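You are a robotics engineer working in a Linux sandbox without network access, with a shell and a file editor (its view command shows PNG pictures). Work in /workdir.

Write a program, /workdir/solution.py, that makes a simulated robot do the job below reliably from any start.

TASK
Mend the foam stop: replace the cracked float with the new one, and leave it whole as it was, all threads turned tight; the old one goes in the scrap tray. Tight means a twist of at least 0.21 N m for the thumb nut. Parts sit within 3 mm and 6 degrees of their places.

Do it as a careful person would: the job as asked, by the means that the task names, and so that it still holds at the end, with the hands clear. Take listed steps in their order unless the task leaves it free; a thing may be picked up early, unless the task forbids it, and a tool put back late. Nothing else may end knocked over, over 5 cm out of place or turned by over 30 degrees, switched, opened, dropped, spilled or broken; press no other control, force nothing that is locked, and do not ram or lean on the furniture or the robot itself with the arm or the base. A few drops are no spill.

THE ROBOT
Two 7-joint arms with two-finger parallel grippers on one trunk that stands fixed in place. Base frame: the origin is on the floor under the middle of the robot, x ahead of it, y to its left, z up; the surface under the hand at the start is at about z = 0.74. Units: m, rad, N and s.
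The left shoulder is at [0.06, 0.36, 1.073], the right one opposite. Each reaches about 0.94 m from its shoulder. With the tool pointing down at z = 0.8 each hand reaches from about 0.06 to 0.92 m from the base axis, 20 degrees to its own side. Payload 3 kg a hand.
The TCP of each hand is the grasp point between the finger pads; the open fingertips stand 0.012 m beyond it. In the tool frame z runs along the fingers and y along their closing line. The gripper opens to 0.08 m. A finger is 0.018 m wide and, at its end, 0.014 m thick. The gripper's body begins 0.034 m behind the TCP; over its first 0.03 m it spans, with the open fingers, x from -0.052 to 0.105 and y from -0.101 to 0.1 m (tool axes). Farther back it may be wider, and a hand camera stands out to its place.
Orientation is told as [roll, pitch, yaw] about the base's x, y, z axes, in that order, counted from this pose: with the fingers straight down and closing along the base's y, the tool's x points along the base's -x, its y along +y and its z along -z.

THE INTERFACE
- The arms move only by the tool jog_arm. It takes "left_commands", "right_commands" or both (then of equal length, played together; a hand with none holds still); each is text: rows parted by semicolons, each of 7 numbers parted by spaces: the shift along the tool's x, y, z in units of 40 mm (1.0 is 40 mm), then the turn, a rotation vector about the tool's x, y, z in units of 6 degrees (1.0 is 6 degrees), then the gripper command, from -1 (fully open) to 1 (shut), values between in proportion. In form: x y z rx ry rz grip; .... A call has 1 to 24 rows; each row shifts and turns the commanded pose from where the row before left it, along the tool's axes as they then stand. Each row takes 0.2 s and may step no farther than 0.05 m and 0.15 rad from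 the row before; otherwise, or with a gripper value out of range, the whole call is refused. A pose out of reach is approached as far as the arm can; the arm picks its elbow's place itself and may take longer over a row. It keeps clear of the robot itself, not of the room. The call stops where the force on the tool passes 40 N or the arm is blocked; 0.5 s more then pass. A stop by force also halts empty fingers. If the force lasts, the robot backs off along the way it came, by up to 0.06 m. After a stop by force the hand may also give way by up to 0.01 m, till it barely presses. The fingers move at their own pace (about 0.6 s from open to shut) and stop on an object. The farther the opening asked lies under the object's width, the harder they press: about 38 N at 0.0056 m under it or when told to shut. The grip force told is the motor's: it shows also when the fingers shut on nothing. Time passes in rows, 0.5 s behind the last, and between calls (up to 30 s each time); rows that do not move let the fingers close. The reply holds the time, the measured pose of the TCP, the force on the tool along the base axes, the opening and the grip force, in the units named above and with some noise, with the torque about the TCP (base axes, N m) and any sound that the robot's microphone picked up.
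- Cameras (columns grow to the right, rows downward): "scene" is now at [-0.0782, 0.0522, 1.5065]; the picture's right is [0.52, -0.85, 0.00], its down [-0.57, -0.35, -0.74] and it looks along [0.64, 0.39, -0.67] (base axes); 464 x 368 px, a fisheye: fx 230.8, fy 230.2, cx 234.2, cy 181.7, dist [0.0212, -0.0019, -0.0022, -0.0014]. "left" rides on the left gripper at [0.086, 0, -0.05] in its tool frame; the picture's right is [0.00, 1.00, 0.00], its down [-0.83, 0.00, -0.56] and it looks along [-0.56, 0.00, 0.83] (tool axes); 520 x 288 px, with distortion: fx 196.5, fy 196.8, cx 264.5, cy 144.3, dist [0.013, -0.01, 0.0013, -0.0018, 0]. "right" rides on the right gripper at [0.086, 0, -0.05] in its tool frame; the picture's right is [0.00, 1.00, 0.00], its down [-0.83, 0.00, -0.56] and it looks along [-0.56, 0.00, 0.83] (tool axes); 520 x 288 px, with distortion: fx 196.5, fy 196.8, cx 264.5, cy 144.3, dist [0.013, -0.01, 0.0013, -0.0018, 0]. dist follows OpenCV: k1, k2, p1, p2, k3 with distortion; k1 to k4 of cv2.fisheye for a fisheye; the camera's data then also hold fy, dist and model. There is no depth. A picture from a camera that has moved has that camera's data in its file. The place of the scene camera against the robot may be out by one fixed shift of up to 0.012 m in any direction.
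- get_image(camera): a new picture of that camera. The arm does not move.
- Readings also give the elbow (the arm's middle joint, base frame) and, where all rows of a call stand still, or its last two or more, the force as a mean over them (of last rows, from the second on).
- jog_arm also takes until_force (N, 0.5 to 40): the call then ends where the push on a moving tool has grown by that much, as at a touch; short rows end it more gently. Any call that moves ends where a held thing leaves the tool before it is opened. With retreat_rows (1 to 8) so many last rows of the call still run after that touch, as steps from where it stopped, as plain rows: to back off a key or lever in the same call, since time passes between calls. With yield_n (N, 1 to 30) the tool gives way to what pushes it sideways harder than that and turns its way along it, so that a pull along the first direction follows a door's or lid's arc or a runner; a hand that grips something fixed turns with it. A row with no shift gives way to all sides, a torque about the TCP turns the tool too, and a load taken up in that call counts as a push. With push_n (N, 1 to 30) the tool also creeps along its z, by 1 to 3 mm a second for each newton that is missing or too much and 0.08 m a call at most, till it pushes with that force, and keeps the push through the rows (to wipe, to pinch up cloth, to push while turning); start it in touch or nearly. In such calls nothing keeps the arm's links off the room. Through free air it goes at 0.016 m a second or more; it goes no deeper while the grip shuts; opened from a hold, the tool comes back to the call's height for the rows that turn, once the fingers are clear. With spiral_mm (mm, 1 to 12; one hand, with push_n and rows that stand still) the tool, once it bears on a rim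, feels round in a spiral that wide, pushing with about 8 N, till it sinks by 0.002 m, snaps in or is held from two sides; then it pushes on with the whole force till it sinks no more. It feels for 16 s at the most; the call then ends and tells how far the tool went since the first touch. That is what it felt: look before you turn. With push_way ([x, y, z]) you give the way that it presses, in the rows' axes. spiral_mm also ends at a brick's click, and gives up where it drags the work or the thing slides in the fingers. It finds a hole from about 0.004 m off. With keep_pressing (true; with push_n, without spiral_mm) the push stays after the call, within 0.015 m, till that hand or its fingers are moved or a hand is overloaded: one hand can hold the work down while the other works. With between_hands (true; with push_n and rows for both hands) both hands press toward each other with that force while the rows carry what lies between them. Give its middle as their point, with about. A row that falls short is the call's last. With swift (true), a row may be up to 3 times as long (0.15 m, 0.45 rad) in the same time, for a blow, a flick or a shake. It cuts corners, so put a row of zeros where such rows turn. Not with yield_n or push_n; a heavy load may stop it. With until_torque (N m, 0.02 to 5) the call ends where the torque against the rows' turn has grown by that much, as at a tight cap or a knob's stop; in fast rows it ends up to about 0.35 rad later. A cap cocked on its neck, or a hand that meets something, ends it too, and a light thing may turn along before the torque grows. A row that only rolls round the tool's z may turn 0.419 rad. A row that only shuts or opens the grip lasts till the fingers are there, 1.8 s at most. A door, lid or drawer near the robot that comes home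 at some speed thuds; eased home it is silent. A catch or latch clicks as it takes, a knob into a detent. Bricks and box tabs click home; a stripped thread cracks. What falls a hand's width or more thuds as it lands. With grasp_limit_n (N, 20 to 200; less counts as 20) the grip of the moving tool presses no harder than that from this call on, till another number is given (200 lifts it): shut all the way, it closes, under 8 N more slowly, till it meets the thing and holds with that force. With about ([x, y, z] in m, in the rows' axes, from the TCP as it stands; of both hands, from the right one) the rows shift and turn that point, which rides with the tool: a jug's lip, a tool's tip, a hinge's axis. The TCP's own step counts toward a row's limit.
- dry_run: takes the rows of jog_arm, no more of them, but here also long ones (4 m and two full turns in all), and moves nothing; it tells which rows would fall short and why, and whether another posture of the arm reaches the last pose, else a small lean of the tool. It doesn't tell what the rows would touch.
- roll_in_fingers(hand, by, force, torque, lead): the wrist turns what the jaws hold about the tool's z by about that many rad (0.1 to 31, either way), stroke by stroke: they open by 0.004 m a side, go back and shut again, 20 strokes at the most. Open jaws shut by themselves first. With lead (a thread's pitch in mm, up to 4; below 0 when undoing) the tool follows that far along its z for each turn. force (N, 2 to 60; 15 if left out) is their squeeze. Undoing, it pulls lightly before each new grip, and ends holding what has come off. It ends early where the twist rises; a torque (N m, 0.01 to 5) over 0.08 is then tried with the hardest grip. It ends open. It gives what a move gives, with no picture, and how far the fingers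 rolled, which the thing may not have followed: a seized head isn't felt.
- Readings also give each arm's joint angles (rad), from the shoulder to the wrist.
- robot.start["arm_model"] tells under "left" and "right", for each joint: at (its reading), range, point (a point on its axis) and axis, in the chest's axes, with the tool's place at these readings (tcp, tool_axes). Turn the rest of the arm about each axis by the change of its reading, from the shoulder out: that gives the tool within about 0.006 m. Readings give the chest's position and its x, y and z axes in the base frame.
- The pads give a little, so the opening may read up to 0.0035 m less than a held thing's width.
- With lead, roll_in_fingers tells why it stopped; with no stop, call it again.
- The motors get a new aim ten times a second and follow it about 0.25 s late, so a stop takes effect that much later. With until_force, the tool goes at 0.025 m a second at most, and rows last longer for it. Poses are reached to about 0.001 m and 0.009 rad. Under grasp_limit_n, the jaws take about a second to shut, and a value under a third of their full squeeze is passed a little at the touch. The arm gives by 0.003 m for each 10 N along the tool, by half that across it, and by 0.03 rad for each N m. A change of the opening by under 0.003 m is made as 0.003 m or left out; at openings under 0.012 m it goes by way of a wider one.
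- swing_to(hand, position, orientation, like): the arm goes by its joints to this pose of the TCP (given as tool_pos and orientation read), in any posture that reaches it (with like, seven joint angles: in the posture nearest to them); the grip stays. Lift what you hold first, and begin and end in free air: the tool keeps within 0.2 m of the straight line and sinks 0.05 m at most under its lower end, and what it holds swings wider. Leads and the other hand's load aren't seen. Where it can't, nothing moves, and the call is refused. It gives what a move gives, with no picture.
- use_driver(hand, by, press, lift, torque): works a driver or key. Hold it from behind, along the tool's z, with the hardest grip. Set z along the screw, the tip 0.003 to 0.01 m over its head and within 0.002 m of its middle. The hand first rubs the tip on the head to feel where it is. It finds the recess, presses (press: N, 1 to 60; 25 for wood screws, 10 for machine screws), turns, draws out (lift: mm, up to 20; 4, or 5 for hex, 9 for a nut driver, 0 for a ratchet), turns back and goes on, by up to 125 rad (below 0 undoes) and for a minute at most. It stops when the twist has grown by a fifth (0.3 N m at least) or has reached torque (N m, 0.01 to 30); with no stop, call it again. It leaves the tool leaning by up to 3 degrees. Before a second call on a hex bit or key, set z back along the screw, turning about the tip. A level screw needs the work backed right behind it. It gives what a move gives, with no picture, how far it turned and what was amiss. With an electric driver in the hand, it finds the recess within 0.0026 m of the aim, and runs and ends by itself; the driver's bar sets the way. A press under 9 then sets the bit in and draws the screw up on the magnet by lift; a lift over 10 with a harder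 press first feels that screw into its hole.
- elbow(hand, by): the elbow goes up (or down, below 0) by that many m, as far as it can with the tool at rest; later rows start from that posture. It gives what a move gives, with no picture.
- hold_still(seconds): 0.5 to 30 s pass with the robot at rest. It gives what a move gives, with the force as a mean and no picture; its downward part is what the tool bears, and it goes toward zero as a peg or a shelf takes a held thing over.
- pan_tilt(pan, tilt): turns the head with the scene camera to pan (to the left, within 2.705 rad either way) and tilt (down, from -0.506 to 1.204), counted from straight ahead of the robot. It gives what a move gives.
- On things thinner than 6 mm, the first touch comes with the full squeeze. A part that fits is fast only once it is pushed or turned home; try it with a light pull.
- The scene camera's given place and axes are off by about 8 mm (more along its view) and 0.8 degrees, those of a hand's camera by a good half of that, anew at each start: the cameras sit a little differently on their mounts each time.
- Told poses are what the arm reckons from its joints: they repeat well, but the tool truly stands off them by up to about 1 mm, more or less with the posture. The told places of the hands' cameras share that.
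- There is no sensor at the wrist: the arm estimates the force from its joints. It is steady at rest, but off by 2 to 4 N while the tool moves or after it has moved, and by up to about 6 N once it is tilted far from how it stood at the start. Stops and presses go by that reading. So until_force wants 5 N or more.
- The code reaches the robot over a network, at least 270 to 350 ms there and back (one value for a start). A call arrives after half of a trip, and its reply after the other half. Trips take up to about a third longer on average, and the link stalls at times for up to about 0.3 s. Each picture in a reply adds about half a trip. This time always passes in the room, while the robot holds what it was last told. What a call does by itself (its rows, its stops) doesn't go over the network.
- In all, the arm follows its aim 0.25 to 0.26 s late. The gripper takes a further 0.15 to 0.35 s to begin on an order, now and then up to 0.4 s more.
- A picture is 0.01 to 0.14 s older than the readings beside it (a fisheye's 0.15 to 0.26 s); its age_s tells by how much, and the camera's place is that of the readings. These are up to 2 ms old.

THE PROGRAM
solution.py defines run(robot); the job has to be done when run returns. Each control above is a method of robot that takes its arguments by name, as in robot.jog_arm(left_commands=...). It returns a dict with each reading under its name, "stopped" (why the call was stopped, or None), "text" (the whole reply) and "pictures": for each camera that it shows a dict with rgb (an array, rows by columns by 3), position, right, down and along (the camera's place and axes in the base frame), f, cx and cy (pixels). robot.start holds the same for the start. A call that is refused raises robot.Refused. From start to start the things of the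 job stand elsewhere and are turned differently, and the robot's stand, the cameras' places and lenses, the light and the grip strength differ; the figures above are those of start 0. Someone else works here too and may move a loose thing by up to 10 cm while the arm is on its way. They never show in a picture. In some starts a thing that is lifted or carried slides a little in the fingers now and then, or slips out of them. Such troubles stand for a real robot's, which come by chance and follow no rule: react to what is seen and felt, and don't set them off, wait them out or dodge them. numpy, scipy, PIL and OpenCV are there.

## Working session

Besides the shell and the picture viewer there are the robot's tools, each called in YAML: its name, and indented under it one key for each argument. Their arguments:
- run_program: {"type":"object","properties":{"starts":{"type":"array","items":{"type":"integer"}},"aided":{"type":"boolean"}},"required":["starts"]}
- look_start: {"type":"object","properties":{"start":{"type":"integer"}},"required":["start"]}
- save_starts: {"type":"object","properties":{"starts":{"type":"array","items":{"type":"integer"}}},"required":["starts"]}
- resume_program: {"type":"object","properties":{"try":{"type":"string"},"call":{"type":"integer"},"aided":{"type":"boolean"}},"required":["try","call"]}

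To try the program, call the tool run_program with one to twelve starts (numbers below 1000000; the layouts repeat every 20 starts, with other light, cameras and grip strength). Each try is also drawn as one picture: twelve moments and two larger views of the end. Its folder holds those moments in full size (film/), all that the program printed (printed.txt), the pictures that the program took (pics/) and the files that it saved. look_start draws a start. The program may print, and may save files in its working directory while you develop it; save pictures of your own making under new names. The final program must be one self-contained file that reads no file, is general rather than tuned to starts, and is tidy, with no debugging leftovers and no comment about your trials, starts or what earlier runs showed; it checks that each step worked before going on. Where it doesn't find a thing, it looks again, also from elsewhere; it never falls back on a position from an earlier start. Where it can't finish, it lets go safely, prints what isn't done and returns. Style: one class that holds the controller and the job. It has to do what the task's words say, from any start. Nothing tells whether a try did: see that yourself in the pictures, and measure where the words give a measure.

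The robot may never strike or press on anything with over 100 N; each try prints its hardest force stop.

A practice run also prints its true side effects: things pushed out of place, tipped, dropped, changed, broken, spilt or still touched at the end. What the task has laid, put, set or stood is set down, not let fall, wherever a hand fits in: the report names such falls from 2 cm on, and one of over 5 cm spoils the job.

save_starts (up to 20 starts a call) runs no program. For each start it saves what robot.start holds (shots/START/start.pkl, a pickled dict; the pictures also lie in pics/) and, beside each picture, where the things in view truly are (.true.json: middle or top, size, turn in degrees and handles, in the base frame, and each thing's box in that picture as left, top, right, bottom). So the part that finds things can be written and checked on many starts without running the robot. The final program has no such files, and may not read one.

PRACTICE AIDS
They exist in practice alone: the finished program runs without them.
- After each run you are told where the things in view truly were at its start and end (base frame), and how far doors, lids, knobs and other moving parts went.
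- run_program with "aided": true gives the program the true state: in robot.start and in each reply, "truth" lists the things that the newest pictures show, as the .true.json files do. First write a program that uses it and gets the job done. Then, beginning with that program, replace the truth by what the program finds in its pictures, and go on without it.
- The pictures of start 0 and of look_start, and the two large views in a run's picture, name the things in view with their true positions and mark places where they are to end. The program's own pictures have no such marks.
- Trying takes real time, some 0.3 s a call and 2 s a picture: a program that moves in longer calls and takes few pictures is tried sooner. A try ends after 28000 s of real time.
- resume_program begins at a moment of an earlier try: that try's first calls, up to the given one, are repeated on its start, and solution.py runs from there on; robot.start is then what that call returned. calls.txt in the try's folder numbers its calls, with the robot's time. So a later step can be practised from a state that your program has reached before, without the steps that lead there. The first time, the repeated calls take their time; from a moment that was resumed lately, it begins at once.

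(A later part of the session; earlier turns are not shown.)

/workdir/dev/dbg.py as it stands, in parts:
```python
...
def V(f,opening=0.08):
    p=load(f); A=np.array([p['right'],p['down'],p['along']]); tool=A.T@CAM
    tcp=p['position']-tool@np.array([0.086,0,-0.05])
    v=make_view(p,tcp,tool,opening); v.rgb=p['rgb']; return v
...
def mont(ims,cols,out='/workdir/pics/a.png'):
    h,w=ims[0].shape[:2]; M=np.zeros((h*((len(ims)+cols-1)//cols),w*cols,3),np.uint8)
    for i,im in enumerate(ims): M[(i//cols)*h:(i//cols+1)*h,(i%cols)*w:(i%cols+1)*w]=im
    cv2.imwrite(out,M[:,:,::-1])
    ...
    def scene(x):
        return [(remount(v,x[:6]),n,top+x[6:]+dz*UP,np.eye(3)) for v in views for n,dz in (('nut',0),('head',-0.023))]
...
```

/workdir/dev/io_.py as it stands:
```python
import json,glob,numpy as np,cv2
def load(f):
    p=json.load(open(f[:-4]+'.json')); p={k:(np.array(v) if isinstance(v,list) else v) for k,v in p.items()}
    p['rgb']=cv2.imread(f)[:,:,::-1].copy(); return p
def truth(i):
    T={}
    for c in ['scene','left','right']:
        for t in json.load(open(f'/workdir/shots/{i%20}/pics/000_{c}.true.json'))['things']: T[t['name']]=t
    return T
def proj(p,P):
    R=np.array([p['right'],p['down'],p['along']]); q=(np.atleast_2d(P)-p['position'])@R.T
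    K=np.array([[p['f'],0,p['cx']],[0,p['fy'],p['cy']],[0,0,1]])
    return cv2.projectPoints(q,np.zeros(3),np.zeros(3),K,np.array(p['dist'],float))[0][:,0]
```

```bash
cd /workdir; cat > dev/t6.py <<'EOF'
from dbg import *
P='/workdir/runs/009_start4/pics/'
ims=[]
for f,(x,y) in [(P+'119_right.png',(268,235)),(P+'123_right.png',(268,235)),(P+'130_right.png',(266,216)),(P+'146_left.png',(445,200)),('/workdir/runs/008_start4/pics/103_right.png',(266,105)),(P+'108_right.png',(268,95))]:
    v=V(f); soft=cv2.GaussianBlur(v.rgb.astype(np.float32),(0,0),0.8); L=np.log(soft+8); a=L[...,0]-L[...,1]; b=L[...,1]-L[...,2]
    def crop(im): return cv2.resize(im[max(0,y-50):y+50,x-50:x+50],(280,280),interpolation=cv2.INTER_NEAREST)
    g=lambda m:np.repeat((np.clip(m,0,1)*255).astype(np.uint8)[...,None],3,2)
    ims.append([crop(v.rgb),crop(g((b-a)*2+0.3)),crop(g(v.cues['old']))])
    print(f[-14:],[(round(float(a[y+dy,x+dx]),2),round(float(b[y+dy,x+dx]),2)) for dx,dy in [(0,-10),(10,0),(-20,0),(-32,0),(0,-35),(0,35),(45,-45)]])
mont([r[k] for k in range(3) for r in ims],6)
EOF
python dev/t6.py
```

```text
/119_right.png [(0.2, 0.33), (0.2, 0.16), (0.2, 0.24), (0.28, 0.38), (0.34, 0.48), (0.21, 0.21), (0.0, 0.0)]
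/123_right.png [(0.83, 0.12), (1.02, 0.4), (0.21, 0.27), (0.28, 0.38), (0.32, 0.52), (0.22, 0.27), (0.69, 0.07)]
/130_right.png [(0.26, 0.35), (0.28, 0.34), (0.54, 0.36), (0.76, 0.11), (0.65, 0.06), (0.91, 0.1), (1.21, 0.21)]
s/146_left.png [(0.31, 0.46), (0.41, 0.71), (0.45, 0.48), (0.97, 0.16), (1.19, 0.2), (1.0, 0.17), (0.36, 0.39)]
/103_right.png [(0.26, 0.39), (0.28, 0.43), (0.09, 0.07), (0.12, 0.11), (0.04, 0.02), (0.03, 0.04), (0.04, 0.04)]
/108_right.png [(0.41, 0.43), (0.31, 0.36), (0.06, 0.03), (0.1, 0.11), (0.07, 0.12), (0.19, 0.16), (-0.03, -0.02)]
```

View /workdir/pics/a.png

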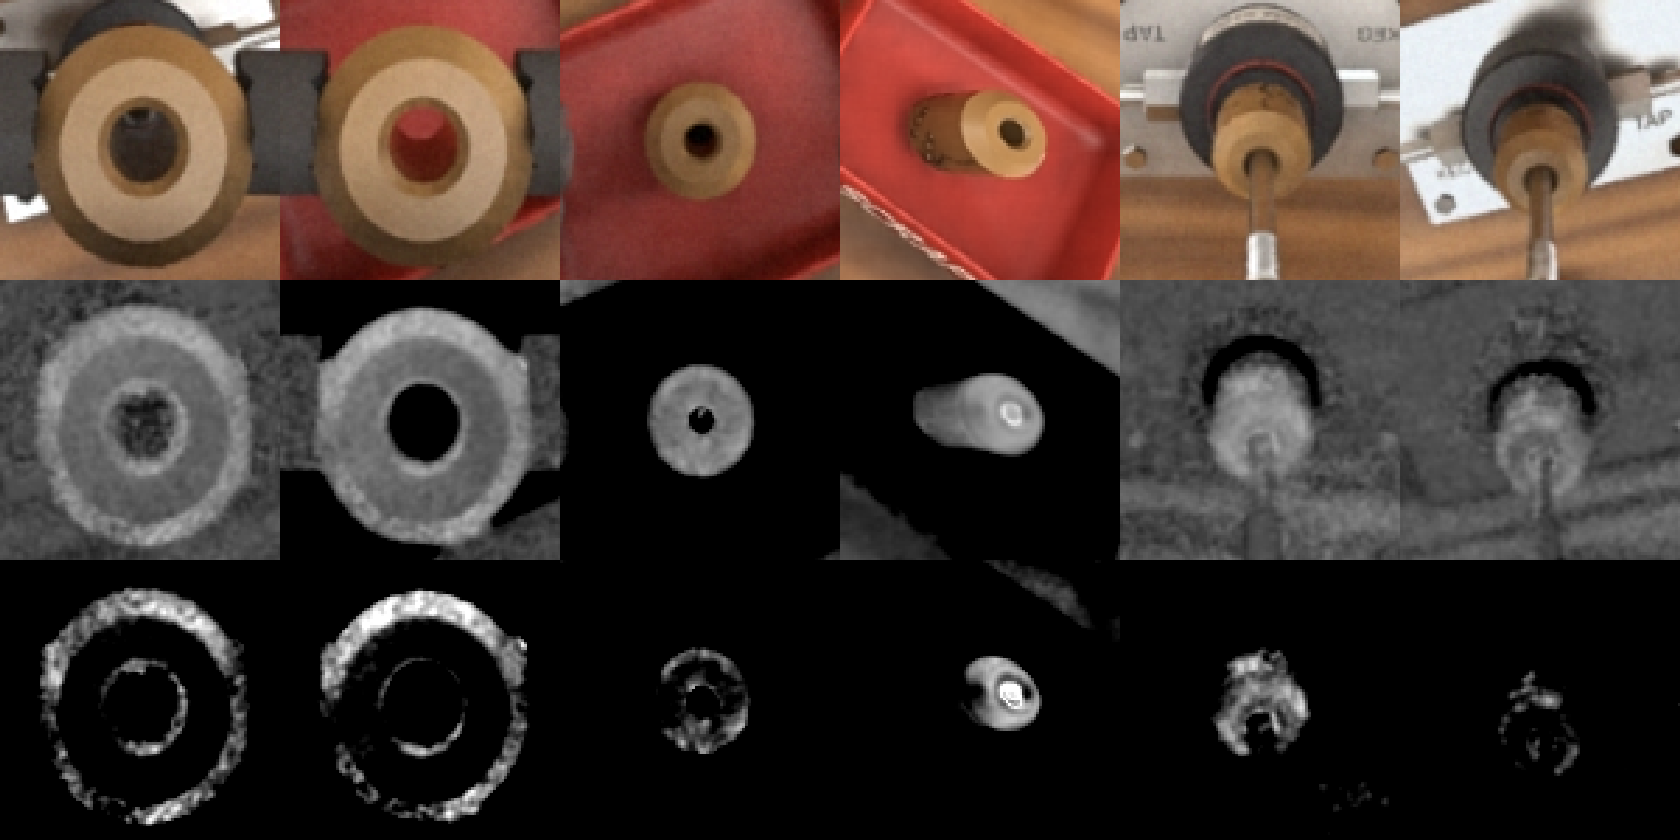

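Create /workdir/dev/main.py:
```python
"""Mends the foam stop: the thumb nut, the head and the sight tube come off, the cracked float goes into
the scrap tray, the new float goes onto the rod, and the rest goes back with the nut turned tight.

The hand cameras are calibrated on the nut; parts are found by fitting the edges of their turned shapes
to the pictures. A hand's pose is [x, y, z, roll, tilt, yaw], as the robot reads it.
"""
from types import SimpleNamespace

import cv2
import numpy as np
from scipy.spatial.transform import Rotation

UP = np.array([0.0, 0.0, 1.0])
SIDE = {"left": 1, "right": -1}
SHOULDER = {hand: np.array([0.06, 0.36 * side]) for hand, side in SIDE.items()}
WRIST_TURNS = np.radians(np.arange(-105, 196, 15))  # yaw of the right hand against its arm; the left is mirrored
TILT, BACK_TILT = 0.87, -0.45  # how far a hand can lean either way at the table; TILT takes the palm past the rod
HOVER = 0.085  # height over a grip from which a part is looked at
SEEN = 0.3  # share of its edges by which a part counts as seen


def turned_part(label, sections, seat, tilt, rise, reversible):
    """A round part: its half sections (radius and height in mm, anticlockwise), the height of its middle
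    over the table when fitted, and the hand's tilt and height over that middle for fitting it."""
    sections = np.array(sections, float) / 1000
    return SimpleNamespace(label=label, sections=sections, radius=sections[..., 0].max(), half=sections[..., 1].max(),
                           seat=seat, tilt=tilt, rise=rise, reversible=reversible)


NUT = [[(4.2, -10), (9, -10), (9, -3.5), (16.4, -3.5), (16.4, 10), (4.2, 10)]]
HEAD = [[(4.6, -13), (20, -13), (20, -5), (27, -5), (26.6, 13), (4.6, 13)]]
TUBE_RIMS = [[(22.3, h), (25.5, h), (25.5, h + 1), (22.3, h + 1)] for h in (-40, 39)]
FLOAT = [[(5.3, -19), (12, -19), (17, -13.8), (17, 13.8), (12, 19), (5.3, 19)]]
PARTS = {
    "nut": turned_part("thumb nut", NUT, 0.153, 0.0, 0.005, False),
    "head": turned_part("chamber head", HEAD, 0.130, 0.0, 0.003, False),
    "tube": turned_part("sight tube", TUBE_RIMS, 0.085, TILT, 0.024, True),
    "old": turned_part("cracked float", FLOAT, 0.072, TILT, 0.008, True),
    "new": turned_part("new float", FLOAT, 0.072, TILT, 0.007, True),
}
ROD_TOP, THREAD, PITCH_MM, TIGHT = 0.157, 0.007, 1.25, 0.21  # THREAD: the nut's travel from loose to home
PLATE, TRAY, TRAY_HEIGHT, TRAY_FLOOR = (0.14, 0.10), (0.13, 0.10), 0.028, 0.004
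TALL = 0.28  # height granted to whatever else stands on the table

CELL = 0.003
GRID = np.stack(np.meshgrid(np.arange(0.2, 1.1, CELL), np.arange(-0.7, 0.7, CELL), indexing="ij"), axis=-1)


# Geometry

def unit(vectors):
    return vectors / np.maximum(np.linalg.norm(vectors, axis=-1, keepdims=True), 1e-12)


def ramp(x, zero, one):
    return np.clip((x - zero) / (one - zero), 0.0, 1.0)


def wrap(angle):
    return (angle + np.pi) % (2 * np.pi) - np.pi


def level(angle):
    """Level unit vectors with these headings."""
    return np.stack([np.cos(angle), np.sin(angle), np.zeros_like(angle)], axis=-1)


def heading(vector):
    return np.arctan2(vector[1], vector[0])


def gap(a, b):
    """Distance as seen from above."""
    return np.linalg.norm(a[..., :2] - b[..., :2], axis=-1)


def circle(radius, height, count):
    return radius * level(np.linspace(0, 2 * np.pi, count, endpoint=False)) + height * UP


def turn(vector):
    return cv2.Rodrigues(np.asarray(vector, float))[0]


def frame_of(axis):
    """Axes (columns) whose third is `axis`."""
    x = unit(np.cross([0.0, 1.0, 0.0] if abs(axis[1]) < 0.9 else [1.0, 0.0, 0.0], axis))
    return np.column_stack([x, np.cross(axis, x), axis])


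def tool_axes(pose):
    return Rotation.from_euler("xyz", pose[..., 3:]).as_matrix() * [-1, 1, -1]


def shifted(pose, shift):
    return pose + np.r_[shift, 0, 0, 0]


def half_height(name, axis):
    """Half the height that a part takes up with its axis this way."""
    kind = PARTS[name]
    return kind.half * abs(axis[2]) + kind.radius * np.hypot(axis[0], axis[1])


def resting_axes(name, step):
    """The ways a part can rest on the table: on an end, or on its side at headings `step` apart."""
    if PARTS[name].reversible:
        return [UP, *level(np.arange(0, np.pi, step))]
    return [UP, -UP, *level(np.arange(0, 2 * np.pi, step))]


def righting_tilt(name, tilt, axis):
    """For a part with this axis in the tool's axes: the tilt at which to set it down, and the quarter turns
    it is then still from upright. None for those where no tilt brings it nearer than the present one."""
    upright = np.arctan2(-axis[0], axis[2]) + np.pi
    upright = tilt + (wrap(2 * (upright - tilt)) / 2 if PARTS[name].reversible else wrap(upright - tilt))
    nearest = np.clip(upright, BACK_TILT, TILT + 0.1)
    if abs(upright - nearest) > 0.1:
        nearest = np.clip(upright, BACK_TILT, TILT)
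    for quarters in (0, 1):
        if abs(abs(upright - nearest) - quarters * np.pi / 2) < 0.33 and (not quarters or abs(nearest - tilt) > 1):
            return nearest, quarters
    return tilt, None


def hand_points(opening):
    """Points on the fingers, palm, camera and wrist, in the tool's axes."""
    fingers = [(x, side * (opening / 2 + y), z) for x in (-0.009, 0.009) for side in (-1, 1)
               for y, z in ((0, 0.012), (0.014, 0.012), (0.02, -0.012))]
    palm = [(x, y, z) for y in np.linspace(-0.101, 0.101, 17)
            for x, z in ((-0.032, -0.044), (-0.02, -0.034), (0, -0.034), (0.02, -0.034), (0.032, -0.044))]
    boxes = [(x, y, z) for y in (-0.018, 0, 0.018)
             for x, z in ((-0.04, -0.05), (-0.052, -0.05), (-0.052, -0.07), (-0.052, -0.09), (0.055, -0.07),
                          (0.072, -0.04), (0.093, -0.04), (0.112, -0.04), (0.112, -0.085))]
    return np.vstack([fingers, palm, boxes, *(circle(0.072, z, 24) for z in (-0.1, -0.14, -0.2, -0.28))])


def strain(hand, pose):
    """A rough measure of how awkward a pose is for the arm: stretched, folded, or with the wrist bent or wound."""
    along = tool_axes(pose)[:, 2]
    wrist = pose[:2] - 0.21 * along[:2] - SHOULDER[hand]
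    wound = SIDE[hand] * (heading(pose[:2] - SHOULDER[hand]) - pose[5])
    return (((np.linalg.norm(wrist) - 0.54) / 0.23) ** 4 + ((wound - 0.8) / 2.9) ** 4
            + 8 * max(along[:2] @ unit(wrist) - 0.3, 0) ** 2)


# Pictures

def make_view(picture, pose, opening):
    """A hand camera's picture, with that hand's pose and opening and a colour cue (0 to 1) for each thing."""
    rgb = picture["rgb"].astype(np.float32)
    soft = cv2.GaussianBlur(rgb, (0, 0), 0.8)
    log = np.log(soft + 8)
    a, b, value = log[..., 0] - log[..., 1], log[..., 1] - log[..., 2], soft.max(axis=2)
    wood = ramp(a + b, 0.2, 0.35) * ramp(np.abs(a - b), 0.25, 0.17) * ramp(a + b, 1.1, 0.95)
    yellow = b - a - np.sum((b - a) * wood) / max(wood.sum(), 1)
    cues = {
        "wood": wood,
        "tray": ramp(a - b, 0.3, 0.5) * ramp(a, 0.45, 0.6),
        "nut": ramp(-(a + b), 0.25, 0.6),
        "head": ramp(np.hypot(a, b), 0.30, 0.16) * ramp(value, 215, 180),
        "tube": ramp(cv2.morphologyEx(soft.min(axis=2), cv2.MORPH_TOPHAT, np.ones((17, 17), np.uint8)), 25, 90),
        "old": ramp(yellow, -0.2, 0.15) * ramp(a + b, 0.2, 0.35) * ramp(np.minimum(a, b - 0.1), 0.5, 0.4),
        "new": ramp(a + b, 0.78, 0.98) * ramp(b - 0.5 * a, 0.0, 0.12) * ramp(a, 0.36, 0.44) * ramp(value, 50, 90),
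    }
    return SimpleNamespace(
        lab=cv2.cvtColor(cv2.GaussianBlur(rgb, (0, 0), 0.6) / 255, cv2.COLOR_RGB2Lab), cues=cues,
        eye=np.array(picture["position"], float),
        axes=np.array([picture["right"], picture["down"], picture["along"]], float),
        focal=np.array([picture["f"], picture["fy"]]), middle=np.array([picture["cx"], picture["cy"]]),
        dist=np.array(picture["dist"], float), tcp=pose[:3], tool=tool_axes(pose), opening=opening)


def remount(view, error):
    """The view with its camera shifted by error[:3] and turned by error[3:], in its own axes."""
    return SimpleNamespace(**{**vars(view), "eye": view.eye + error[:3] @ view.axes,
                              "axes": turn(error[3:]) @ view.axes})


def project(view, points):
    """Pixels of points in the base frame; far outside the picture for what the lens does not cover."""
    q = (points - view.eye) @ view.axes.T
    depth = np.maximum(q[..., 2], 1e-6)
    x, y = q[..., 0] / depth, q[..., 1] / depth
    r2 = np.minimum(x * x + y * y, 4.0)
    k1, k2, p1, p2, k3 = view.dist
    gain = 1 + r2 * (k1 + r2 * (k2 + r2 * k3))
    bent = np.stack([x * gain + 2 * p1 * x * y + p2 * (r2 + 2 * x * x),
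                     y * gain + p1 * (r2 + 2 * y * y) + 2 * p2 * x * y], axis=-1)
    return np.where((r2 < 4.0)[..., None], bent * view.focal + view.middle, -1e3)


def sample(image, pixels):
    at = pixels.astype(np.float32)
    return cv2.remap(image, at[..., 0], at[..., 1], cv2.INTER_LINEAR, borderMode=cv2.BORDER_REPLICATE)


def in_sight(view, points):
    """The points' pixels, and which of them lie in the picture and are not hidden by the hand's own fingers."""
    pixels = project(view, points)
    height, width = view.lab.shape[:2]
    seen = np.all((pixels > 1) & (pixels < [width - 2, height - 2]), axis=-1)
    eye = (view.eye - view.tcp) @ view.tool
    ray = (points - view.eye) @ view.tool
    for x in (0.011, -0.011):
        share = (x - eye[0]) / np.minimum(ray[..., 0], -1e-6)
        y, z = np.abs(eye[1] + share * ray[..., 1]) - view.opening / 2, eye[2] + share * ray[..., 2]
        seen &= ~((share < 1) & (z < 0.014) & (y > -0.001) & (y < 0.02 + np.maximum(-z, 0)))
    return pixels, seen


def plan_view(view, cue, height):
    """A cue as it lies on the grid at this height, 0 where that is out of sight, and the cells in sight."""
    pixels, seen = in_sight(view, np.dstack([GRID, np.full(GRID.shape[:2], height)]))
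    return sample(cue, pixels) * seen, seen


def blobs(plan, radius):
    """High where a patch of about that radius stands out on the grid."""
    return cv2.GaussianBlur(plan, (0, 0), 0.45 * radius / CELL) - cv2.GaussianBlur(plan, (0, 0), 1.3 * radius / CELL)


def peaks(plan, least, count):
    """Height and place of the highest peaks on the grid, highest first."""
    cells = np.argwhere((plan > least) & (plan == cv2.dilate(plan, np.ones((11, 11), np.uint8))))
    return sorted(((plan[i, j], GRID[i, j]) for i, j in cells), key=lambda peak: -peak[0])[:count]


def match_rectangle(plan, size, allowed):
    """The rectangle, centred on an allowed cell, where `plan` is most positive inside and most negative
    just outside: how well it matches (up to 1), its middle and its heading."""
    steps = np.arange(-36, 37) * CELL
    offsets = np.stack(np.meshgrid(steps, steps, indexing="ij"), axis=-1)
    best = (-1.0, None, None)
    for angle in np.radians(np.arange(0, 180, 6)):
        beyond = np.max(np.abs(offsets @ turn(angle * UP)[:2, :2]) - np.array(size) / 2, axis=-1)
        kernel = (beyond < 0) * 1.0 - ((beyond > 0) & (beyond < 0.02))
        match = cv2.filter2D(plan, -1, kernel / np.abs(kernel).sum(), borderType=cv2.BORDER_CONSTANT) * allowed
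        if match.max() > best[0]:
            best = (match.max(), GRID[np.unravel_index(match.argmax(), match.shape)], angle)
    return best


def inside_section(section, points):
    """Which points (in the part's axes) lie in the solid that the section sweeps."""
    r, h = np.hypot(points[..., 0], points[..., 1]), points[..., 2]
    inside = np.zeros(r.shape, bool)
    for (r0, h0), (r1, h1) in zip(section, np.roll(section, -1, axis=0)):
        if h0 != h1:
            inside ^= ((h0 > h) != (h1 > h)) & (r < r0 + (h - h0) * (r1 - r0) / (h1 - h0))
    return inside


def edge_points(name, eye, focal):
    """Edges of a part as seen from `eye`, in the part's axes: points, outward directions, tangents,
    and which of them lie on its outline."""
    spacing = max(2.0 * np.linalg.norm(eye) / focal, 0.0012)
    opaque, edges = name != "tube", []
    for section in PARTS[name].sections:
        sides = np.roll(section, -1, axis=0) - section
        normals = unit(np.column_stack([sides[:, 1], -sides[:, 0]]))
        for i, (r, h) in enumerate(section):
            if sides[i - 1, 0] * sides[i, 1] > sides[i - 1, 1] * sides[i, 0]:
                radial = circle(1, 0, int(2 * np.pi * r / spacing) + 6)
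                ring = r * radial + h * UP
                faces = [n[0] * radial + n[1] * UP for n in (normals[i - 1], normals[i])]
                facing = sum(np.sum(face * (eye - ring), axis=1) > 0 for face in faces)
                keep = facing >= 1 if opaque else facing == 1
                edges.append([a[keep] for a in (ring, sum(faces), np.cross(UP, radial), (facing == 1) & (r > 0.008))])
            if normals[i, 0] > 0.1 and opaque:
                cosine = (r - normals[i, 1] / normals[i, 0] * (eye[2] - h)) / max(np.hypot(*eye[:2]), 1e-9)
                for sign in (1, -1) if abs(cosine) < 1 else ():
                    radial = level(heading(eye) + sign * np.arccos(cosine))
                    along = sides[i, 0] * radial + sides[i, 1] * UP
                    count = int(np.linalg.norm(np.cross(along, unit(eye))) / spacing)
                    line = r * radial + h * UP + (np.arange(count) + 0.5)[:, None] / max(count, 1) * along
                    face = normals[i, 0] * radial + normals[i, 1] * UP
                    edges.append([line, 0 * line + face, 0 * line + unit(along), np.ones(count, bool)])
    points, outward, tangents, outline = (np.concatenate(column) for column in zip(*edges))
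    if not opaque:
        return points, outward, tangents, outline
    steps = np.geomspace(0.0008, 0.05, 14)[:, None, None] * unit(eye - points)
    lifted = points + 0.0002 * unit(outward)
    free = ~inside_section(PARTS[name].sections[0], lifted + steps).any(axis=0)
    outline &= ~inside_section(PARTS[name].sections[0], lifted - steps).any(axis=0)
    return points[free], outward[free], tangents[free], outline[free]


def find_edges(view, name, centre, frame, reach):
    """Searches `reach` pixels across each modelled edge. Returns the model's points (in the part's axes),
    the directions of search, the pixels found and their weights."""
    local, outward, tangent, outline = edge_points(name, (view.eye - centre) @ frame, view.focal[0])
    points = centre + local @ frame.T
    pixels, seen = in_sight(view, points)
    across = unit(project(view, points + 1e-4 * tangent @ frame.T) - pixels)[:, ::-1] * [1, -1]
    across *= np.sign(np.sum(across * (project(view, points + 1e-4 * outward @ frame.T) - pixels), axis=1))[:, None]
    offsets = np.arange(-reach - 1.5, reach + 1.6, 0.5)
    lines = pixels[:, None] + offsets[None, :, None] * across[:, None]
    lab, cue = sample(view.lab, lines), sample(view.cues[name], lines)
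    slope = np.linalg.norm(lab[:, 4:-2] - lab[:, 2:-4], axis=2)
    gate = np.where(outline[:, None], np.clip(cue[:, :-6] - 0.8 * cue[:, 6:], 0, 1),
                    np.maximum(cue[:, :-6], cue[:, 6:]))
    offsets = offsets[3:-3]
    peak = np.zeros(slope.shape, bool)
    peak[:, 1:-1] = (slope[:, 1:-1] >= slope[:, :-2]) & (slope[:, 1:-1] > slope[:, 2:])
    merit = np.sqrt(slope) * gate * peak * np.exp(-0.5 * (offsets / reach) ** 2)
    best, row = np.clip(merit.argmax(axis=1), 1, len(offsets) - 2), np.arange(len(local))
    low, top, high = slope[row, best - 1], slope[row, best], slope[row, best + 1]
    shift = offsets[best] + 0.25 * np.clip((low - high) / np.minimum(low - 2 * top + high, -1e-6), -1, 1)
    weight = ramp(top, 1.5, 5.0) * ramp(gate[row, best], 0.1, 0.5) * peak[row, best] * seen
    return local, across, pixels + shift[:, None] * across, weight


def fit_edges(scene, spread, reaches=(0.006, 0.004, 0.002, 0.001, 0.001)):
    """Adjusts the unknowns x, zero within `spread` beforehand, till the modelled edges lie on those in the
    pictures. scene(x) lists (view, name, centre, frame). Returns x and the share of the edges matched."""
    x, score = np.zeros(len(spread)), 0.0
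    scale = np.mean([view.focal[0] / np.linalg.norm(centre - view.eye) for view, _, centre, _ in scene(x)])
    for reach in np.clip(np.round(scale * np.array(reaches)), 2, 30):
        found = [find_edges(*item, reach) for item in scene(x)]
        weight = np.concatenate([edges[3] for edges in found])
        if weight.mean() < 0.1:
            return x, 0.0

        def misses(values):
            return np.concatenate([np.sum((project(view, centre + local @ frame.T) - pixels) * across, axis=1)
                                   for (view, _, centre, frame), (local, across, pixels, _) in zip(scene(values), found)])

        miss = misses(x)
        slopes = np.column_stack([(misses(x + step) - miss) / 0.01 for step in np.diag(0.01 * spread)])
        move = np.zeros(len(x))
        for width in reach * np.array([0.6, 0.4, 0.3, 0.3]):
            weighted = slopes.T * weight / (1 + ((miss + slopes @ move) / width) ** 2) ** 2
            move = -np.linalg.solve(weighted @ slopes + 4 * np.eye(len(x)), weighted @ miss + 4 * x / spread)
        x = x + move * spread
        score = np.mean(weight * np.exp(-0.5 * ((miss + slopes @ move) / 0.8) ** 2))
    return x, score


def fit_part(view, name, centre, axis, spread, basis=np.eye(3)):
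    """The part's pose near the given one. `spread` tells how far it may be shifted along, and turned about,
    the columns of `basis`."""
    start = frame_of(axis)

    def pose(x):
        return centre + basis @ x[:3], turn(basis @ x[3:]) @ start

    x, score = fit_edges(lambda x: [(view, name, *pose(x))], np.array(spread))
    centre, frame = pose(x)
    return SimpleNamespace(centre=centre, axis=frame[:, 2], score=score)


def best_fit(fits):
    """The fit that matches best, or None if none matches."""
    return max((fit for fit in fits if fit.score > SEEN), key=lambda fit: fit.score, default=None)


class FoamStopJob:
    """The controller and the job. A step that goes wrong raises RuntimeError and is tried again."""

    def __init__(self, robot):
        self.robot = robot
        self.state = robot.start
        self.aim = {hand: self.measured(hand) for hand in SIDE}  # the poses as commanded
        self.jaws = dict.fromkeys(SIDE, 0.08)  # the openings as commanded
        self.mount = {hand: np.zeros(6) for hand in SIDE}  # how each camera sits off its told place
        self.table = 0.74
        self.rod = {}  # foot of the rod's axis, as each hand finds it
        self.pipes = None  # heading of the stop's two fittings
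        self.tray = None
        self.parts = dict.fromkeys(PARTS)  # where each part rests; None while it is held or lost
        self.held = None
        self.wood_room = self.tall_room = self.surface = None  # maps of the table

    # Moving

    def measured(self, hand):
        """The hand's pose as read, its yaw unwound by the last joint's angle."""
        pose = np.r_[self.state[f"{hand}_tool_pos"], self.state[f"{hand}_orientation"]]
        wrist = pose[:3] - 0.21 * tool_axes(pose)[:, 2]
        wound = heading(wrist[:2] - SHOULDER[hand]) + SIDE[hand] * self.state[f"{hand}_joint angles"][6]
        pose[5] = wound + wrap(pose[5] - wound)
        return pose

    def command(self, hand, control, goal=None, /, **options):
        """Calls a control that moves `hand`, to `goal` if that is known. Returns why it was stopped, if it was."""
        self.state = getattr(self.robot, control)(**options)
        pose, stopped = self.measured(hand), self.state["stopped"]
        if goal is not None and np.all(np.abs(pose - goal) < [0.0025] * 3 + [0.025] * 3):
            pose = goal + 0.3 * (pose - goal)
        self.aim[hand] = pose
        if self.held and ("left the tool" in (stopped or "") or not self.grips(self.held.hand, self.held.name)):
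            name, self.held = self.held.name, None
            raise RuntimeError(f"the {PARTS[name].label} has slipped out of the fingers")
        return stopped

    def rows(self, hand, poses):
        axes = tool_axes(poses)
        shifts = np.einsum("ni,nij->nj", np.diff(poses[:, :3], axis=0), axes[:-1]) / 0.04
        turns = Rotation.from_matrix(axes[:-1].transpose(0, 2, 1) @ axes[1:]).as_rotvec() / np.radians(6)
        grip = np.full(len(shifts), 1 - self.jaws[hand] / 0.04)
        return {f"{hand}_commands": "; ".join(" ".join(f"{value:.5f}" for value in row)
                                              for row in np.column_stack([shifts, turns, grip]))}

    @staticmethod
    def line(start, goal, stride, swing):
        change = goal - start
        count = max(np.linalg.norm(change[:3]) / stride, np.linalg.norm(change[3:]) / swing, 1)
        return np.linspace(start, goal, int(np.ceil(count)) + 1)

    def jog(self, hand, goal, stride, swing=0.13, **options):
        """Goes straight to `goal` in rows of that size. Returns why it was stopped, if it was."""
        poses = self.line(self.aim[hand], goal, stride, swing)
        for first in range(0, len(poses) - 1, 24):
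            part = poses[first:first + 25]
            stopped = self.command(hand, "jog_arm", part[-1], **self.rows(hand, part), **options)
            if stopped:
                return stopped
        return None

    def move(self, hand, goal, stride=None):
        """Goes through free air to `goal`, more gently with a part in the hand."""
        for _ in range(3):
            if np.all(np.abs(goal - self.aim[hand]) < [0.002] * 3 + [0.02] * 3):
                return
            stopped = self.jog(hand, goal, stride or (0.025 if self.held else 0.045), 0.1 if self.held else 0.13)
            if stopped:
                raise RuntimeError(f"the {hand} hand was stopped on its way: {stopped}")
        raise RuntimeError(f"the {hand} hand does not reach its aim")

    def lower(self, hand, depth, stride):
        """Goes straight down by `depth`, or till the hand or its load touches."""
        self.jog(hand, shifted(self.aim[hand], -depth * UP), stride, until_force=6)

    def rise(self, hand):
        """Goes straight up to a height for looking, and clear of the rod if it is near."""
        pose = self.aim[hand]
        height = min(pose[2] + HOVER, max(pose[2], self.table + 0.16))
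        if self.rod and gap(pose, self.rod[hand]) < 0.05:
            height = max(height, self.over_rod(hand, pose))
        if height > pose[2] + 0.002:
            stopped = self.jog(hand, shifted(pose, (height - pose[2]) * UP), 0.012)
            if stopped:
                raise RuntimeError(f"the {hand} hand was stopped on its way up: {stopped}")

    def set_jaws(self, hand, opening, force=30):
        self.jaws[hand] = min(opening, 0.08)
        self.jog(hand, self.aim[hand], 1, grasp_limit_n=force)

    def grips(self, hand, name):
        return abs(self.state[f"{hand}_opening"] - 2 * PARTS[name].radius + 0.001) < 0.005

    # Planning

    def obstacles(self):
        """What stands on the table, as upright cylinders: x, y, top and radius."""
        foot = self.rod["right"]
        things = [(foot + ROD_TOP * UP, 0.005), (foot + 0.053 * UP, 0.036)]
        if self.pipes is not None:
            things += [(foot + side * way * level(self.pipes) + 0.032 * UP, 0.011)
                       for side in (-1, 1) for way in (0.044, 0.056, 0.068)]
        if self.tray:
            corners = np.array([(1, 1), (-1, 1), (-1, -1), (1, -1), (1, 1)]) * TRAY / 2
            for start, end in zip(corners, corners[1:]):
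                things += [(self.tray.centre + self.tray.axes @ [x, y, TRAY_HEIGHT], 0.003)
                           for x, y in np.linspace(start, end, 16)]
        for name, part in self.parts.items():
            if part:
                kind, top = PARTS[name], part.centre + half_height(name, part.axis) * UP
                way = max(kind.half - 0.6 * kind.radius, 0) * part.axis * [1, 1, 0]
                things += [(top + side * way, kind.radius) for side in (-1, 0, 1)]
        return np.array([(*top, radius) for top, radius in things])

    def outline(self, hand):
        """Points on the hand and its load, in the tool's axes."""
        if not self.held:
            return hand_points(self.jaws[hand])
        kind, frame = PARTS[self.held.name], frame_of(self.held.axis)
        load = np.vstack([circle(share * kind.radius, end * kind.half, 12) for end in (-1, 1) for share in (0.5, 1)])
        return np.vstack([hand_points(2 * kind.radius + 0.014), self.held.centre + load @ frame.T])

    def clearance(self, outline, poses, obstacles):
        """For each pose, the least distance of the outline from the obstacles and from anything tall."""
        points = poses[:, None, :3] + outline @ tool_axes(poses).transpose(0, 2, 1)
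        apart = np.maximum(gap(points[:, :, None], obstacles) - obstacles[:, 3], points[..., 2:] - obstacles[:, 2])
        height = points[..., 2] - self.table
        room = sample(self.tall_room, (points[..., 1::-1] - GRID[0, 0, ::-1]) / CELL)
        return np.minimum(apart.min(axis=2), np.maximum(room + 0.15 * height, height - TALL)).min(axis=1)

    def over_rod(self, hand, pose):
        """The height of the TCP at which the hand and its load pass over the rod."""
        lowest = (self.outline(hand) @ tool_axes(pose)[2]).min()
        return self.table + ROD_TOP + (0.025 if self.held else 0.045) - lowest

    def route(self, hand, goal):
        """Corners of the lowest clear way to `goal`: up, across and down."""
        outline, obstacles, start = self.outline(hand), self.obstacles(), self.aim[hand]
        margin = min(0.03, self.clearance(outline, np.array([start, goal]), obstacles).min() - 0.002)
        across = self.line(start, goal, 0.01, 0.08)
        across[:, 2] = max(start[2], goal[2])
        while across[0, 2] < self.table + TALL + 0.1 and self.clearance(outline, across, obstacles).min() < margin:
            across[:, 2] += 0.02
        return [across[0], across[-1], goal]

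    def travel(self, hand, goal):
        for corner in self.route(hand, goal):
            self.move(hand, corner)

    def park(self, hand):
        self.travel(hand, np.array([0.36, 0.47 * SIDE[hand], self.table + 0.36, 0, 0, -0.3 * SIDE[hand]]))

    def postures(self, hand, point, tilt, offset=np.zeros(3), yaws=None, cost=0.0):
        """The clear poses that put `offset` (tool's axes) on `point`, each as (cost, hand, pose)."""
        bearing = heading(point[:2] - SHOULDER[hand])
        turns = WRIST_TURNS if yaws is None else 0.8 + wrap(SIDE[hand] * (bearing - np.array(yaws)) - 0.8)
        poses = np.array([[*point, 0, tilt, bearing - SIDE[hand] * angle] for angle in turns])
        poses[:, :3] -= tool_axes(poses) @ offset
        obstacles = self.obstacles()
        obstacles[gap(obstacles, point) < 0.03, 2] = 0
        rooms = self.clearance(self.outline(hand), poses, obstacles)
        return [(cost + strain(hand, pose) + 2 * ramp(room, 0.03, 0) ** 2 + 0.08 * abs(pose[5] - self.aim[hand][5]),
                 hand, pose) for pose, room in zip(poses, rooms) if room > 0.001]

    def hover(self, hand, pose):
        """The pose from which the hand goes straight down to `pose`."""
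        height = self.over_rod(hand, pose) if gap(pose, self.rod[hand]) < 0.05 else 0
        return shifted(pose, max(height - pose[2], 0.04 if self.held else HOVER) * UP)

    def choose(self, postures, purpose, descend=True):
        """The cheapest posture that the arm reaches, the other hand being out of its way."""
        for _, hand, pose in sorted(postures, key=lambda posture: posture[0])[:16]:
            self.park("left" if hand == "right" else "right")
            corners = [self.aim[hand], *self.route(hand, self.hover(hand, pose) if descend else pose), pose]
            poses = np.vstack([corners[0], *(self.line(a, b, 0.2, 0.5)[1:] for a, b in zip(corners, corners[1:]))])
            if len(poses) <= 25 and "fall short" not in self.robot.dry_run(**self.rows(hand, poses))["text"]:
                return hand, pose
        raise RuntimeError(f"no hand reaches {purpose}")

    def free_spots(self, hand):
        """Bare places on the table near the stop, with room around them; the handiest first."""
        spots, room = GRID[::7, ::7].reshape(-1, 2), self.wood_room[::7, ::7].ravel()
        obstacles = self.obstacles()
        apart = (gap(spots[:, None], obstacles) - obstacles[:, 3]).min(axis=1)
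        cost = (4 * gap(spots, self.rod[hand]) + ((gap(spots, SHOULDER[hand]) - 0.52) / 0.2) ** 2
                + 3 * ramp(room, 0.11, 0.04) ** 2 + 3 * ramp(apart, 0.12, 0.04) ** 2)
        return [(cost[i], np.r_[spots[i], self.table]) for i in np.argsort(cost)[:12]
                if room[i] > 0.045 and apart[i] > 0.045]

    # Seeing

    def look(self, hand):
        picture = self.robot.get_image(camera=hand)["pictures"][hand]
        return remount(make_view(picture, self.measured(hand), self.state[f"{hand}_opening"]), self.mount[hand])

    def map_table(self, views):
        """Maps the table: where it is bare, and where something large, such as the leaflet, stands on it."""
        def mask(cells, operation, size):
            return cv2.morphologyEx(cells.astype(np.uint8), operation, np.ones((int(size / CELL) | 1,) * 2, np.uint8))

        def distance(cells):
            return cv2.distanceTransform(cells.astype(np.uint8), cv2.DIST_L2, 5) * CELL

        def share(cue):
            plans, seen = zip(*(plan_view(view, view.cues[cue], self.table) for view in views))
            return np.sum(plans, axis=0) / np.maximum(np.sum(seen, axis=0), 1)

        wood = mask(share("wood") > 0.45, cv2.MORPH_OPEN, 0.03)
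        known = wood | mask(share("tray") > 0.3, cv2.MORPH_OPEN, 0.03)
        front = GRID[np.argmax(wood.mean(axis=1) > 0.15), 0, 0]
        disc = cv2.getStructuringElement(cv2.MORPH_ELLIPSE, (int(0.14 / CELL) | 1,) * 2)
        tall = cv2.morphologyEx(1 - known, cv2.MORPH_OPEN, disc)
        for _ in range(12):
            tall = mask(tall, cv2.MORPH_DILATE, CELL * 2) & (1 - known)
        self.surface = (tall == 0) & (GRID[..., 0] >= front)
        tall[GRID[..., 0] < front + 0.1] = 0
        self.tall_room = distance(1 - tall) - 3 * distance(tall)
        self.wood_room = distance(mask(wood, cv2.MORPH_CLOSE, 0.015) & self.surface)

    def guesses(self, view, name):
        """Places and axes at which the picture may show the part resting on the table."""
        kind, cue = PARTS[name], view.cues[name]
        if name != "tube":
            plan = blobs(plan_view(view, cue, self.table + 0.9 * kind.half)[0], kind.radius) * self.surface
            return [(place, axis) for _, place in peaks(plan, 0.12, 4) for axis in resting_axes(name, np.pi / 6)]
        rims = np.vstack([circle(kind.radius - 0.0015, end * kind.half, 12) for end in (-1, 1)])
        cue, layers, found = cv2.dilate(cue, np.ones((3, 3), np.uint8)), {}, []
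        for axis in resting_axes(name, np.pi / 18):
            plan = 0
            for point in rims @ frame_of(axis).T:
                layer = round((half_height(name, axis) + point[2]) / 0.004)
                if layer not in layers:
                    layers[layer] = plan_view(view, cue, self.table + 0.004 * layer)[0]
                plan = plan + np.roll(layers[layer], -np.round(point[:2] / CELL).astype(int), axis=(0, 1))
            found += [(match, place, axis) for match, place in peaks(plan / len(rims) * self.surface, 0.3, 3)]
        return [guess[1:] for guess in sorted(found, key=lambda guess: -guess[0])[:15]]

    def fit_resting(self, view, name, centre, axis):
        if gap(centre, self.rod["right"]) < 0.03:
            return fit_part(view, name, centre, axis, (0.003, 0.003, 0.005, 0.05, 0.05, 0.05))
        lean = 0.01 if abs(axis[2]) > 0.98 else 0.1
        return fit_part(view, name, centre, axis, (0.01, 0.01, 0.001, lean, lean, 0.3))

    def spot(self, view, name):
        """The part anywhere in the picture, on the table or on the rod; None if it is not seen."""
        foot, kind = self.rod["right"], PARTS[name]
        taken = [part.centre for other, part in self.parts.items() if part and other != name] + [foot]
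        poses = [(np.r_[place, self.table + half_height(name, axis)], axis) for place, axis in self.guesses(view, name)
                 if gap(np.array(taken), place).min() > 0.02]
        poses += [(foot + height * UP, UP) for height in np.arange(kind.seat, ROD_TOP + kind.half + 0.004, 0.007)]
        return best_fit(self.fit_resting(view, name, *pose) for pose in poses)

    def confirm(self, hand, name):
        """Looks whether the part is where it was thought to be. Notes where it is, or that it is not seen."""
        view, part = self.look(hand), self.parts[name]
        found = best_fit([self.fit_resting(view, name, part.centre, part.axis)])
        other = None if found and found.score > 0.5 and part.axis[2] > 0.98 and part.sure else self.spot(view, name)
        if other and (not found or other.score > found.score + 0.1 * part.sure):
            found = other
        self.note(name, found, sure=found is not None and gap(found.centre, view.eye) < 0.15)
        if not found:
            raise RuntimeError(f"the {PARTS[name].label} is not seen where it was")

    def note(self, name, part, sure=False, fitted=False):
        """Records where a part rests. `sure`: its way up was seen from near; `fitted`: it is known to be in its seat."""
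        if part:
            axis = -part.axis if PARTS[name].reversible and part.axis[2] < 0 else part.axis
            part = SimpleNamespace(centre=part.centre, axis=UP if axis[2] > 0.995 else axis, sure=sure, fitted=fitted)
        self.parts[name] = part

    def spot_tray(self, view):
        """Notes where the picture shows the tray; returns it, or None."""
        plan = plan_view(view, view.cues["tray"] - view.cues["wood"], self.table + TRAY_HEIGHT * 0.75)[0]
        match, place, angle = match_rectangle(plan, TRAY, self.surface & (cv2.blur(plan, (25, 25)) > 0.15))
        if match < 0.5:
            return None
        self.tray = SimpleNamespace(centre=np.r_[place, self.table], axes=turn(angle * UP))
        return self.tray

    def search(self, find, label, near):
        """Looks over the table from one place after another, beginning at `near`, till find(view) gives something."""
        places = [np.array([x, y]) for x in (0.38, 0.55, 0.72) for y in (-0.4, -0.15, 0.1, 0.35)]
        for place in [near[:2], *sorted(places, key=lambda place: gap(place, near))]:
            hands = [self.held.hand] if self.held else SIDE
            tilt = self.aim[self.held.hand][4] if self.held else 0.3
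            postures = [posture for hand in hands for posture in self.postures(
                hand, np.r_[place, self.table + 0.24], tilt, cost=0.3 * gap(self.aim[hand], place))]
            try:
                hand, pose = self.choose(postures, "a place to look from", descend=False)
            except RuntimeError:
                continue
            self.travel(hand, pose)
            found = find(self.look(hand))
            if found:
                return found
        raise LookupError(f"the {label} is nowhere to be seen")

    def inspect(self):
        """Measures how the part sits in the fingers, where it may have slid."""
        held = self.held
        view = self.look(held.hand)
        found = best_fit(fit_part(view, held.name, view.tcp + view.tool @ held.centre - slide * UP,
                                  view.tool @ held.axis, (0.005, 0.001, 0.005, 0.005, 0.02, 0.005), view.tool)
                         for slide in (0, 0.006, 0.012, 0.018, -0.006))
        if found:
            held.centre = (found.centre - view.tcp) @ view.tool * [1, 0, 1]
            axis = unit(found.axis @ view.tool * [1, 0, 1])
            if axis @ held.axis < np.cos(0.05):
                held.axis = axis

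    def load(self):
        """The middle and the axis of the held part, in the base frame."""
        pose = self.measured(self.held.hand)
        return pose[:3] + tool_axes(pose) @ self.held.centre, tool_axes(pose) @ self.held.axis

    # Getting to know the place

    def find_stop(self):
        """Looks at the table from above with both hands till the nut shows on top of the stop."""
        views = []
        for x, y in ((0.42, 0.18), (0.55, 0.16), (0.36, 0.3), (0.6, 0.3)):
            for hand in sorted(SIDE, key=lambda hand: -SIDE[hand] * self.aim[hand][1]):
                self.move(hand, np.array([x, y * SIDE[hand], self.table + 0.4, 0, 0.1, 0]))
                views.append(self.look(hand))
            self.map_table(views)
            plans = [plan_view(view, view.cues["nut"], self.table + PARTS["nut"].seat)[0] for view in views]
            agreed = np.sort([blobs(plan, PARTS["nut"].radius) for plan in plans], axis=0)[-2]
            for _, place in peaks(agreed * self.surface, 0.15, 1):
                return np.r_[place, self.table], views
        raise LookupError("the foam stop is nowhere to be seen")

    def calibrate(self, hand):
        """Looks at the nut from several sides, which gives the rod's place and the camera's true mounting."""
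        self.park("left" if hand == "right" else "right")
        top = self.rod[hand] + PARTS["nut"].seat * UP
        bearing, views = heading(top[:2] - SHOULDER[hand]), []
        for angle, tilt, height in ((0, 0, 0.11), (-1.2, 0, 0.08), (1, 0, 0.07), (2.4, 0, 0.07), (2.1, TILT, 0.075)):
            yaw = bearing - SIDE[hand] * angle
            postures = self.postures(hand, top + height * UP, tilt, yaws=yaw + np.array([0, -0.3, 0.3]))
            postures = [(abs(pose[5] - yaw), hand, pose) for _, _, pose in postures]
            try:
                self.travel(*self.choose(postures, "a view of the nut", descend=False))
                views.append(self.look(hand))
            except RuntimeError as trouble:
                print(f"One view is left out: {trouble}.")
        if len(views) >= 3:
            x, score = fit_edges(lambda x: [(remount(view, x[:6]), "nut", top + x[6:], np.eye(3)) for view in views],
                                 np.array([0.004] * 3 + [0.007] * 3 + [0.01, 0.01, 0.003]),
                                 (0.018, 0.012, 0.008, 0.005, 0.003, 0.002, 0.001, 0.001))
            if score > 0.5:
                self.mount[hand] = x[:6]
                self.rod[hand] = self.rod[hand] + x[6:]
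                return [remount(view, x[:6]) for view in views]
        raise LookupError(f"the nut is not seen well enough by the {hand} hand")

    def survey(self):
        foot, views = self.find_stop()
        self.rod = {hand: foot for hand in SIDE}
        self.note("head", SimpleNamespace(centre=foot + PARTS["head"].seat * UP, axis=UP))
        for hand in SIDE:
            views += self.calibrate(hand)
        self.table = np.mean([foot[2] for foot in self.rod.values()])
        for name in ("old", "tube", "head", "nut"):
            seat = self.rod["right"] + PARTS[name].seat * UP
            self.note(name, SimpleNamespace(centre=seat, axis=UP), sure=True, fitted=True)
        self.map_table(views)
        plate = np.mean([plan_view(view, 1 - 2 * view.cues["wood"], self.table + 0.004)[0] for view in views], axis=0)
        self.pipes = match_rectangle(plate, PLATE, gap(GRID, self.rod["right"]) < 0.006)[2]
        if not any(self.spot_tray(view) for view in views[::-1]):
            self.search(self.spot_tray, "scrap tray", foot)
        for view in views[::-1]:
            self.note("new", self.spot(view, "new"))
            if self.parts["new"]:
                break

    # Handling parts

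    def grasps(self, name, to_fit):
        """Postures for taking a part from where it rests. A part that is to be fitted is best taken as it is
        fitted; failing that, so that it can be set down upright, or nearer to that, or at least elsewhere."""
        kind, part = PARTS[name], self.parts[name]
        on_rod = gap(part.centre, self.rod["right"]) < 0.015
        floor = max(part.centre[2] - half_height(name, part.axis), self.table)
        yaws = None if abs(part.axis[2]) > 0.95 else heading(part.axis) + np.array([0, np.pi])
        goal = self.tray.centre if name == "old" else self.rod["right"]
        postures = []
        for hand in SIDE:
            self.jaws[hand] = min(2 * kind.radius + 0.02, 0.08)
            far = ((gap(goal, SHOULDER[hand]) - 0.5) / 0.33) ** 4 + 0.3 * (hand == "left")
            for tilt in [kind.tilt] if on_rod else (0, TILT / 2, TILT, BACK_TILT):
                point = part.centre + kind.rise * part.axis * (part.axis[2] > -0.7)
                point[2] = max(point[2], floor + (0.019 if tilt else 0.015))
                if part.fitted:
                    point[:2] = self.rod[hand][:2]
                for cost, _, pose in self.postures(hand, point, tilt, yaws=yaws, cost=far):
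                    quarters = righting_tilt(name, tilt, part.axis @ tool_axes(pose))[1]
                    if part.axis[2] > 0.95:
                        cost += 4 * (to_fit and tilt != kind.tilt) + 0.5 * (tilt != kind.tilt)
                    elif name != "old":
                        cost += 8 if quarters is None else 0
                    postures.append((cost, hand, pose))
        return postures

    def approach(self, name, to_fit):
        """Brings a hand's open fingers around the part, and returns that hand."""
        kind = PARTS[name]
        for _ in range(5):
            planned = self.parts[name]
            hand, pose = self.choose(self.grasps(name, to_fit), f"the {kind.label}")
            self.travel(hand, self.hover(hand, pose))
            if planned.fitted:
                break
            self.confirm(hand, name)
            part = self.parts[name]
            if np.linalg.norm(part.centre - planned.centre) < 0.005 and part.axis @ planned.axis > 0.99:
                pose = shifted(pose, part.centre - planned.centre)
                break
        else:
            raise RuntimeError(f"the {kind.label} does not stay in one place")
        self.jog(hand, np.r_[pose[:2], self.aim[hand][2], pose[3:]], 0.01)
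        for _ in range(2):
            self.lower(hand, self.aim[hand][2] - pose[2], 0.005)
            if self.aim[hand][2] < pose[2] + 0.002:
                break
        if self.aim[hand][2] > pose[2] + 0.005:
            self.forget_loose_things()
            raise RuntimeError(f"something is in the way to the {kind.label}")
        if not planned.fitted:
            expected = self.parts[name].centre
            self.confirm(hand, name)
            offset = (self.parts[name].centre - expected) * [1, 1, 0]
            if np.linalg.norm(offset) > 0.005:
                raise RuntimeError(f"the {kind.label} has moved")
            if np.linalg.norm(offset) > 0.0015:
                self.jog(hand, shifted(self.aim[hand], offset), 0.003, until_force=6)
        return hand

    def forget_loose_things(self):
        """After an unexpected touch, whatever lies loose on the table has to be looked for again."""
        for name, part in self.parts.items():
            if part and not part.fitted and not (name == "old" and self.in_tray(name)):
                self.parts[name] = None

    def unscrew(self, hand):
        for _ in range(6):
            stopped = self.command(hand, "roll_in_fingers", hand=hand, by=-31, force=35, lead=-PITCH_MM)
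            if "come off" in (stopped or ""):
                return
        raise RuntimeError("the thumb nut does not come off its thread")

    def pick(self, name, to_fit):
        hand = self.approach(name, to_fit)
        kind, part, pose = PARTS[name], self.parts[name], self.measured(hand)
        centre = (part.centre - pose[:3]) @ tool_axes(pose) * [1, 0, 1]
        if name == "nut" and gap(part.centre, self.rod[hand]) < 0.005 and part.centre[2] < self.table + ROD_TOP + 0.006:
            self.note(name, part, sure=True)
            self.unscrew(hand)
            centre = kind.rise * UP
        self.set_jaws(hand, 0)
        self.parts[name] = None
        if not self.grips(hand, name):
            raise RuntimeError(f"the fingers have not got the {kind.label}")
        self.held = SimpleNamespace(hand=hand, name=name, centre=centre,
                                    axis=unit(part.axis @ tool_axes(pose) * [1, 0, 1]))
        self.rise(hand)
        self.inspect()

    def release(self):
        """Lets go of the part where it is, draws the hand away and looks how the part has come to rest."""
        hand, name = self.held.hand, self.held.name
        centre, axis = self.load()
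        self.held = None
        self.note(name, SimpleNamespace(centre=centre, axis=axis), sure=axis[2] > 0.995)
        self.set_jaws(hand, 2 * PARTS[name].radius + 0.014)
        self.rise(hand)
        self.confirm(hand, name)

    def resting_postures(self, place, tilt, cost=0.0):
        """Postures in which the held part rests on `place`."""
        held = self.held
        axis = tool_axes(np.array([0, 0, 0, 0, tilt, 0])) @ held.axis
        return self.postures(held.hand, place + half_height(held.name, axis) * UP, tilt, held.centre, cost=cost)

    def set_down(self, floor):
        """Lowers the held part till it rests at the height `floor`, and lets go."""
        hand, name = self.held.hand, self.held.name

        def height():
            centre, axis = self.load()
            return centre[2] - half_height(name, axis) - floor

        for _ in range(3):
            self.lower(hand, height() + 0.01, 0.003)
            self.inspect()
            if height() < 0.006:
                return self.release()
        self.forget_loose_things()
        raise RuntimeError(f"something is in the way under the {PARTS[name].label}")

    def put_aside(self):
        """Sets the held part down on a bare place, as near to upright as its grip allows."""
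        held = self.held
        tilt, _ = righting_tilt(held.name, self.aim[held.hand][4], held.axis)
        postures = [posture for cost, spot in self.free_spots(held.hand)
                    for posture in self.resting_postures(spot, tilt, cost)]
        hand, pose = self.choose(postures, f"a free place for the {PARTS[held.name].label}")
        self.travel(hand, self.hover(hand, pose))
        self.inspect()
        self.set_down(self.table)

    def put_in_tray(self):
        """Sets the held part down in the tray, wherever that stands by the time the hand is over it."""
        held = self.held
        upright, _ = righting_tilt(held.name, self.aim[held.hand][4], held.axis)
        for _ in range(4):
            tray = self.tray
            postures = [posture for tilt in {upright, self.aim[held.hand][4]} for x in (0, -0.02, 0.02)
                        for posture in self.resting_postures(tray.centre + tray.axes @ [x, 0, TRAY_FLOOR], tilt,
                                                             20 * abs(x))]
            hand, pose = self.choose(postures, "the scrap tray")
            self.travel(hand, shifted(pose, 0.1 * UP))
            if not self.spot_tray(self.look(hand)):
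                self.search(self.spot_tray, "scrap tray", tray.centre)
            elif gap(self.tray.centre, tray.centre) < 0.008 and abs(self.tray.axes[:, 0] @ tray.axes[:, 0]) > 0.97:
                self.inspect()
                return self.set_down(self.table + TRAY_FLOOR)
        raise RuntimeError("the scrap tray does not stay in one place")

    def put_on_rod(self):
        """Lowers the held part over the rod into its seat, feeling for the way in where it bears on a rim."""
        held, kind = self.held, PARTS[self.held.name]
        tilt, quarters = righting_tilt(held.name, self.aim[held.hand][4], held.axis)
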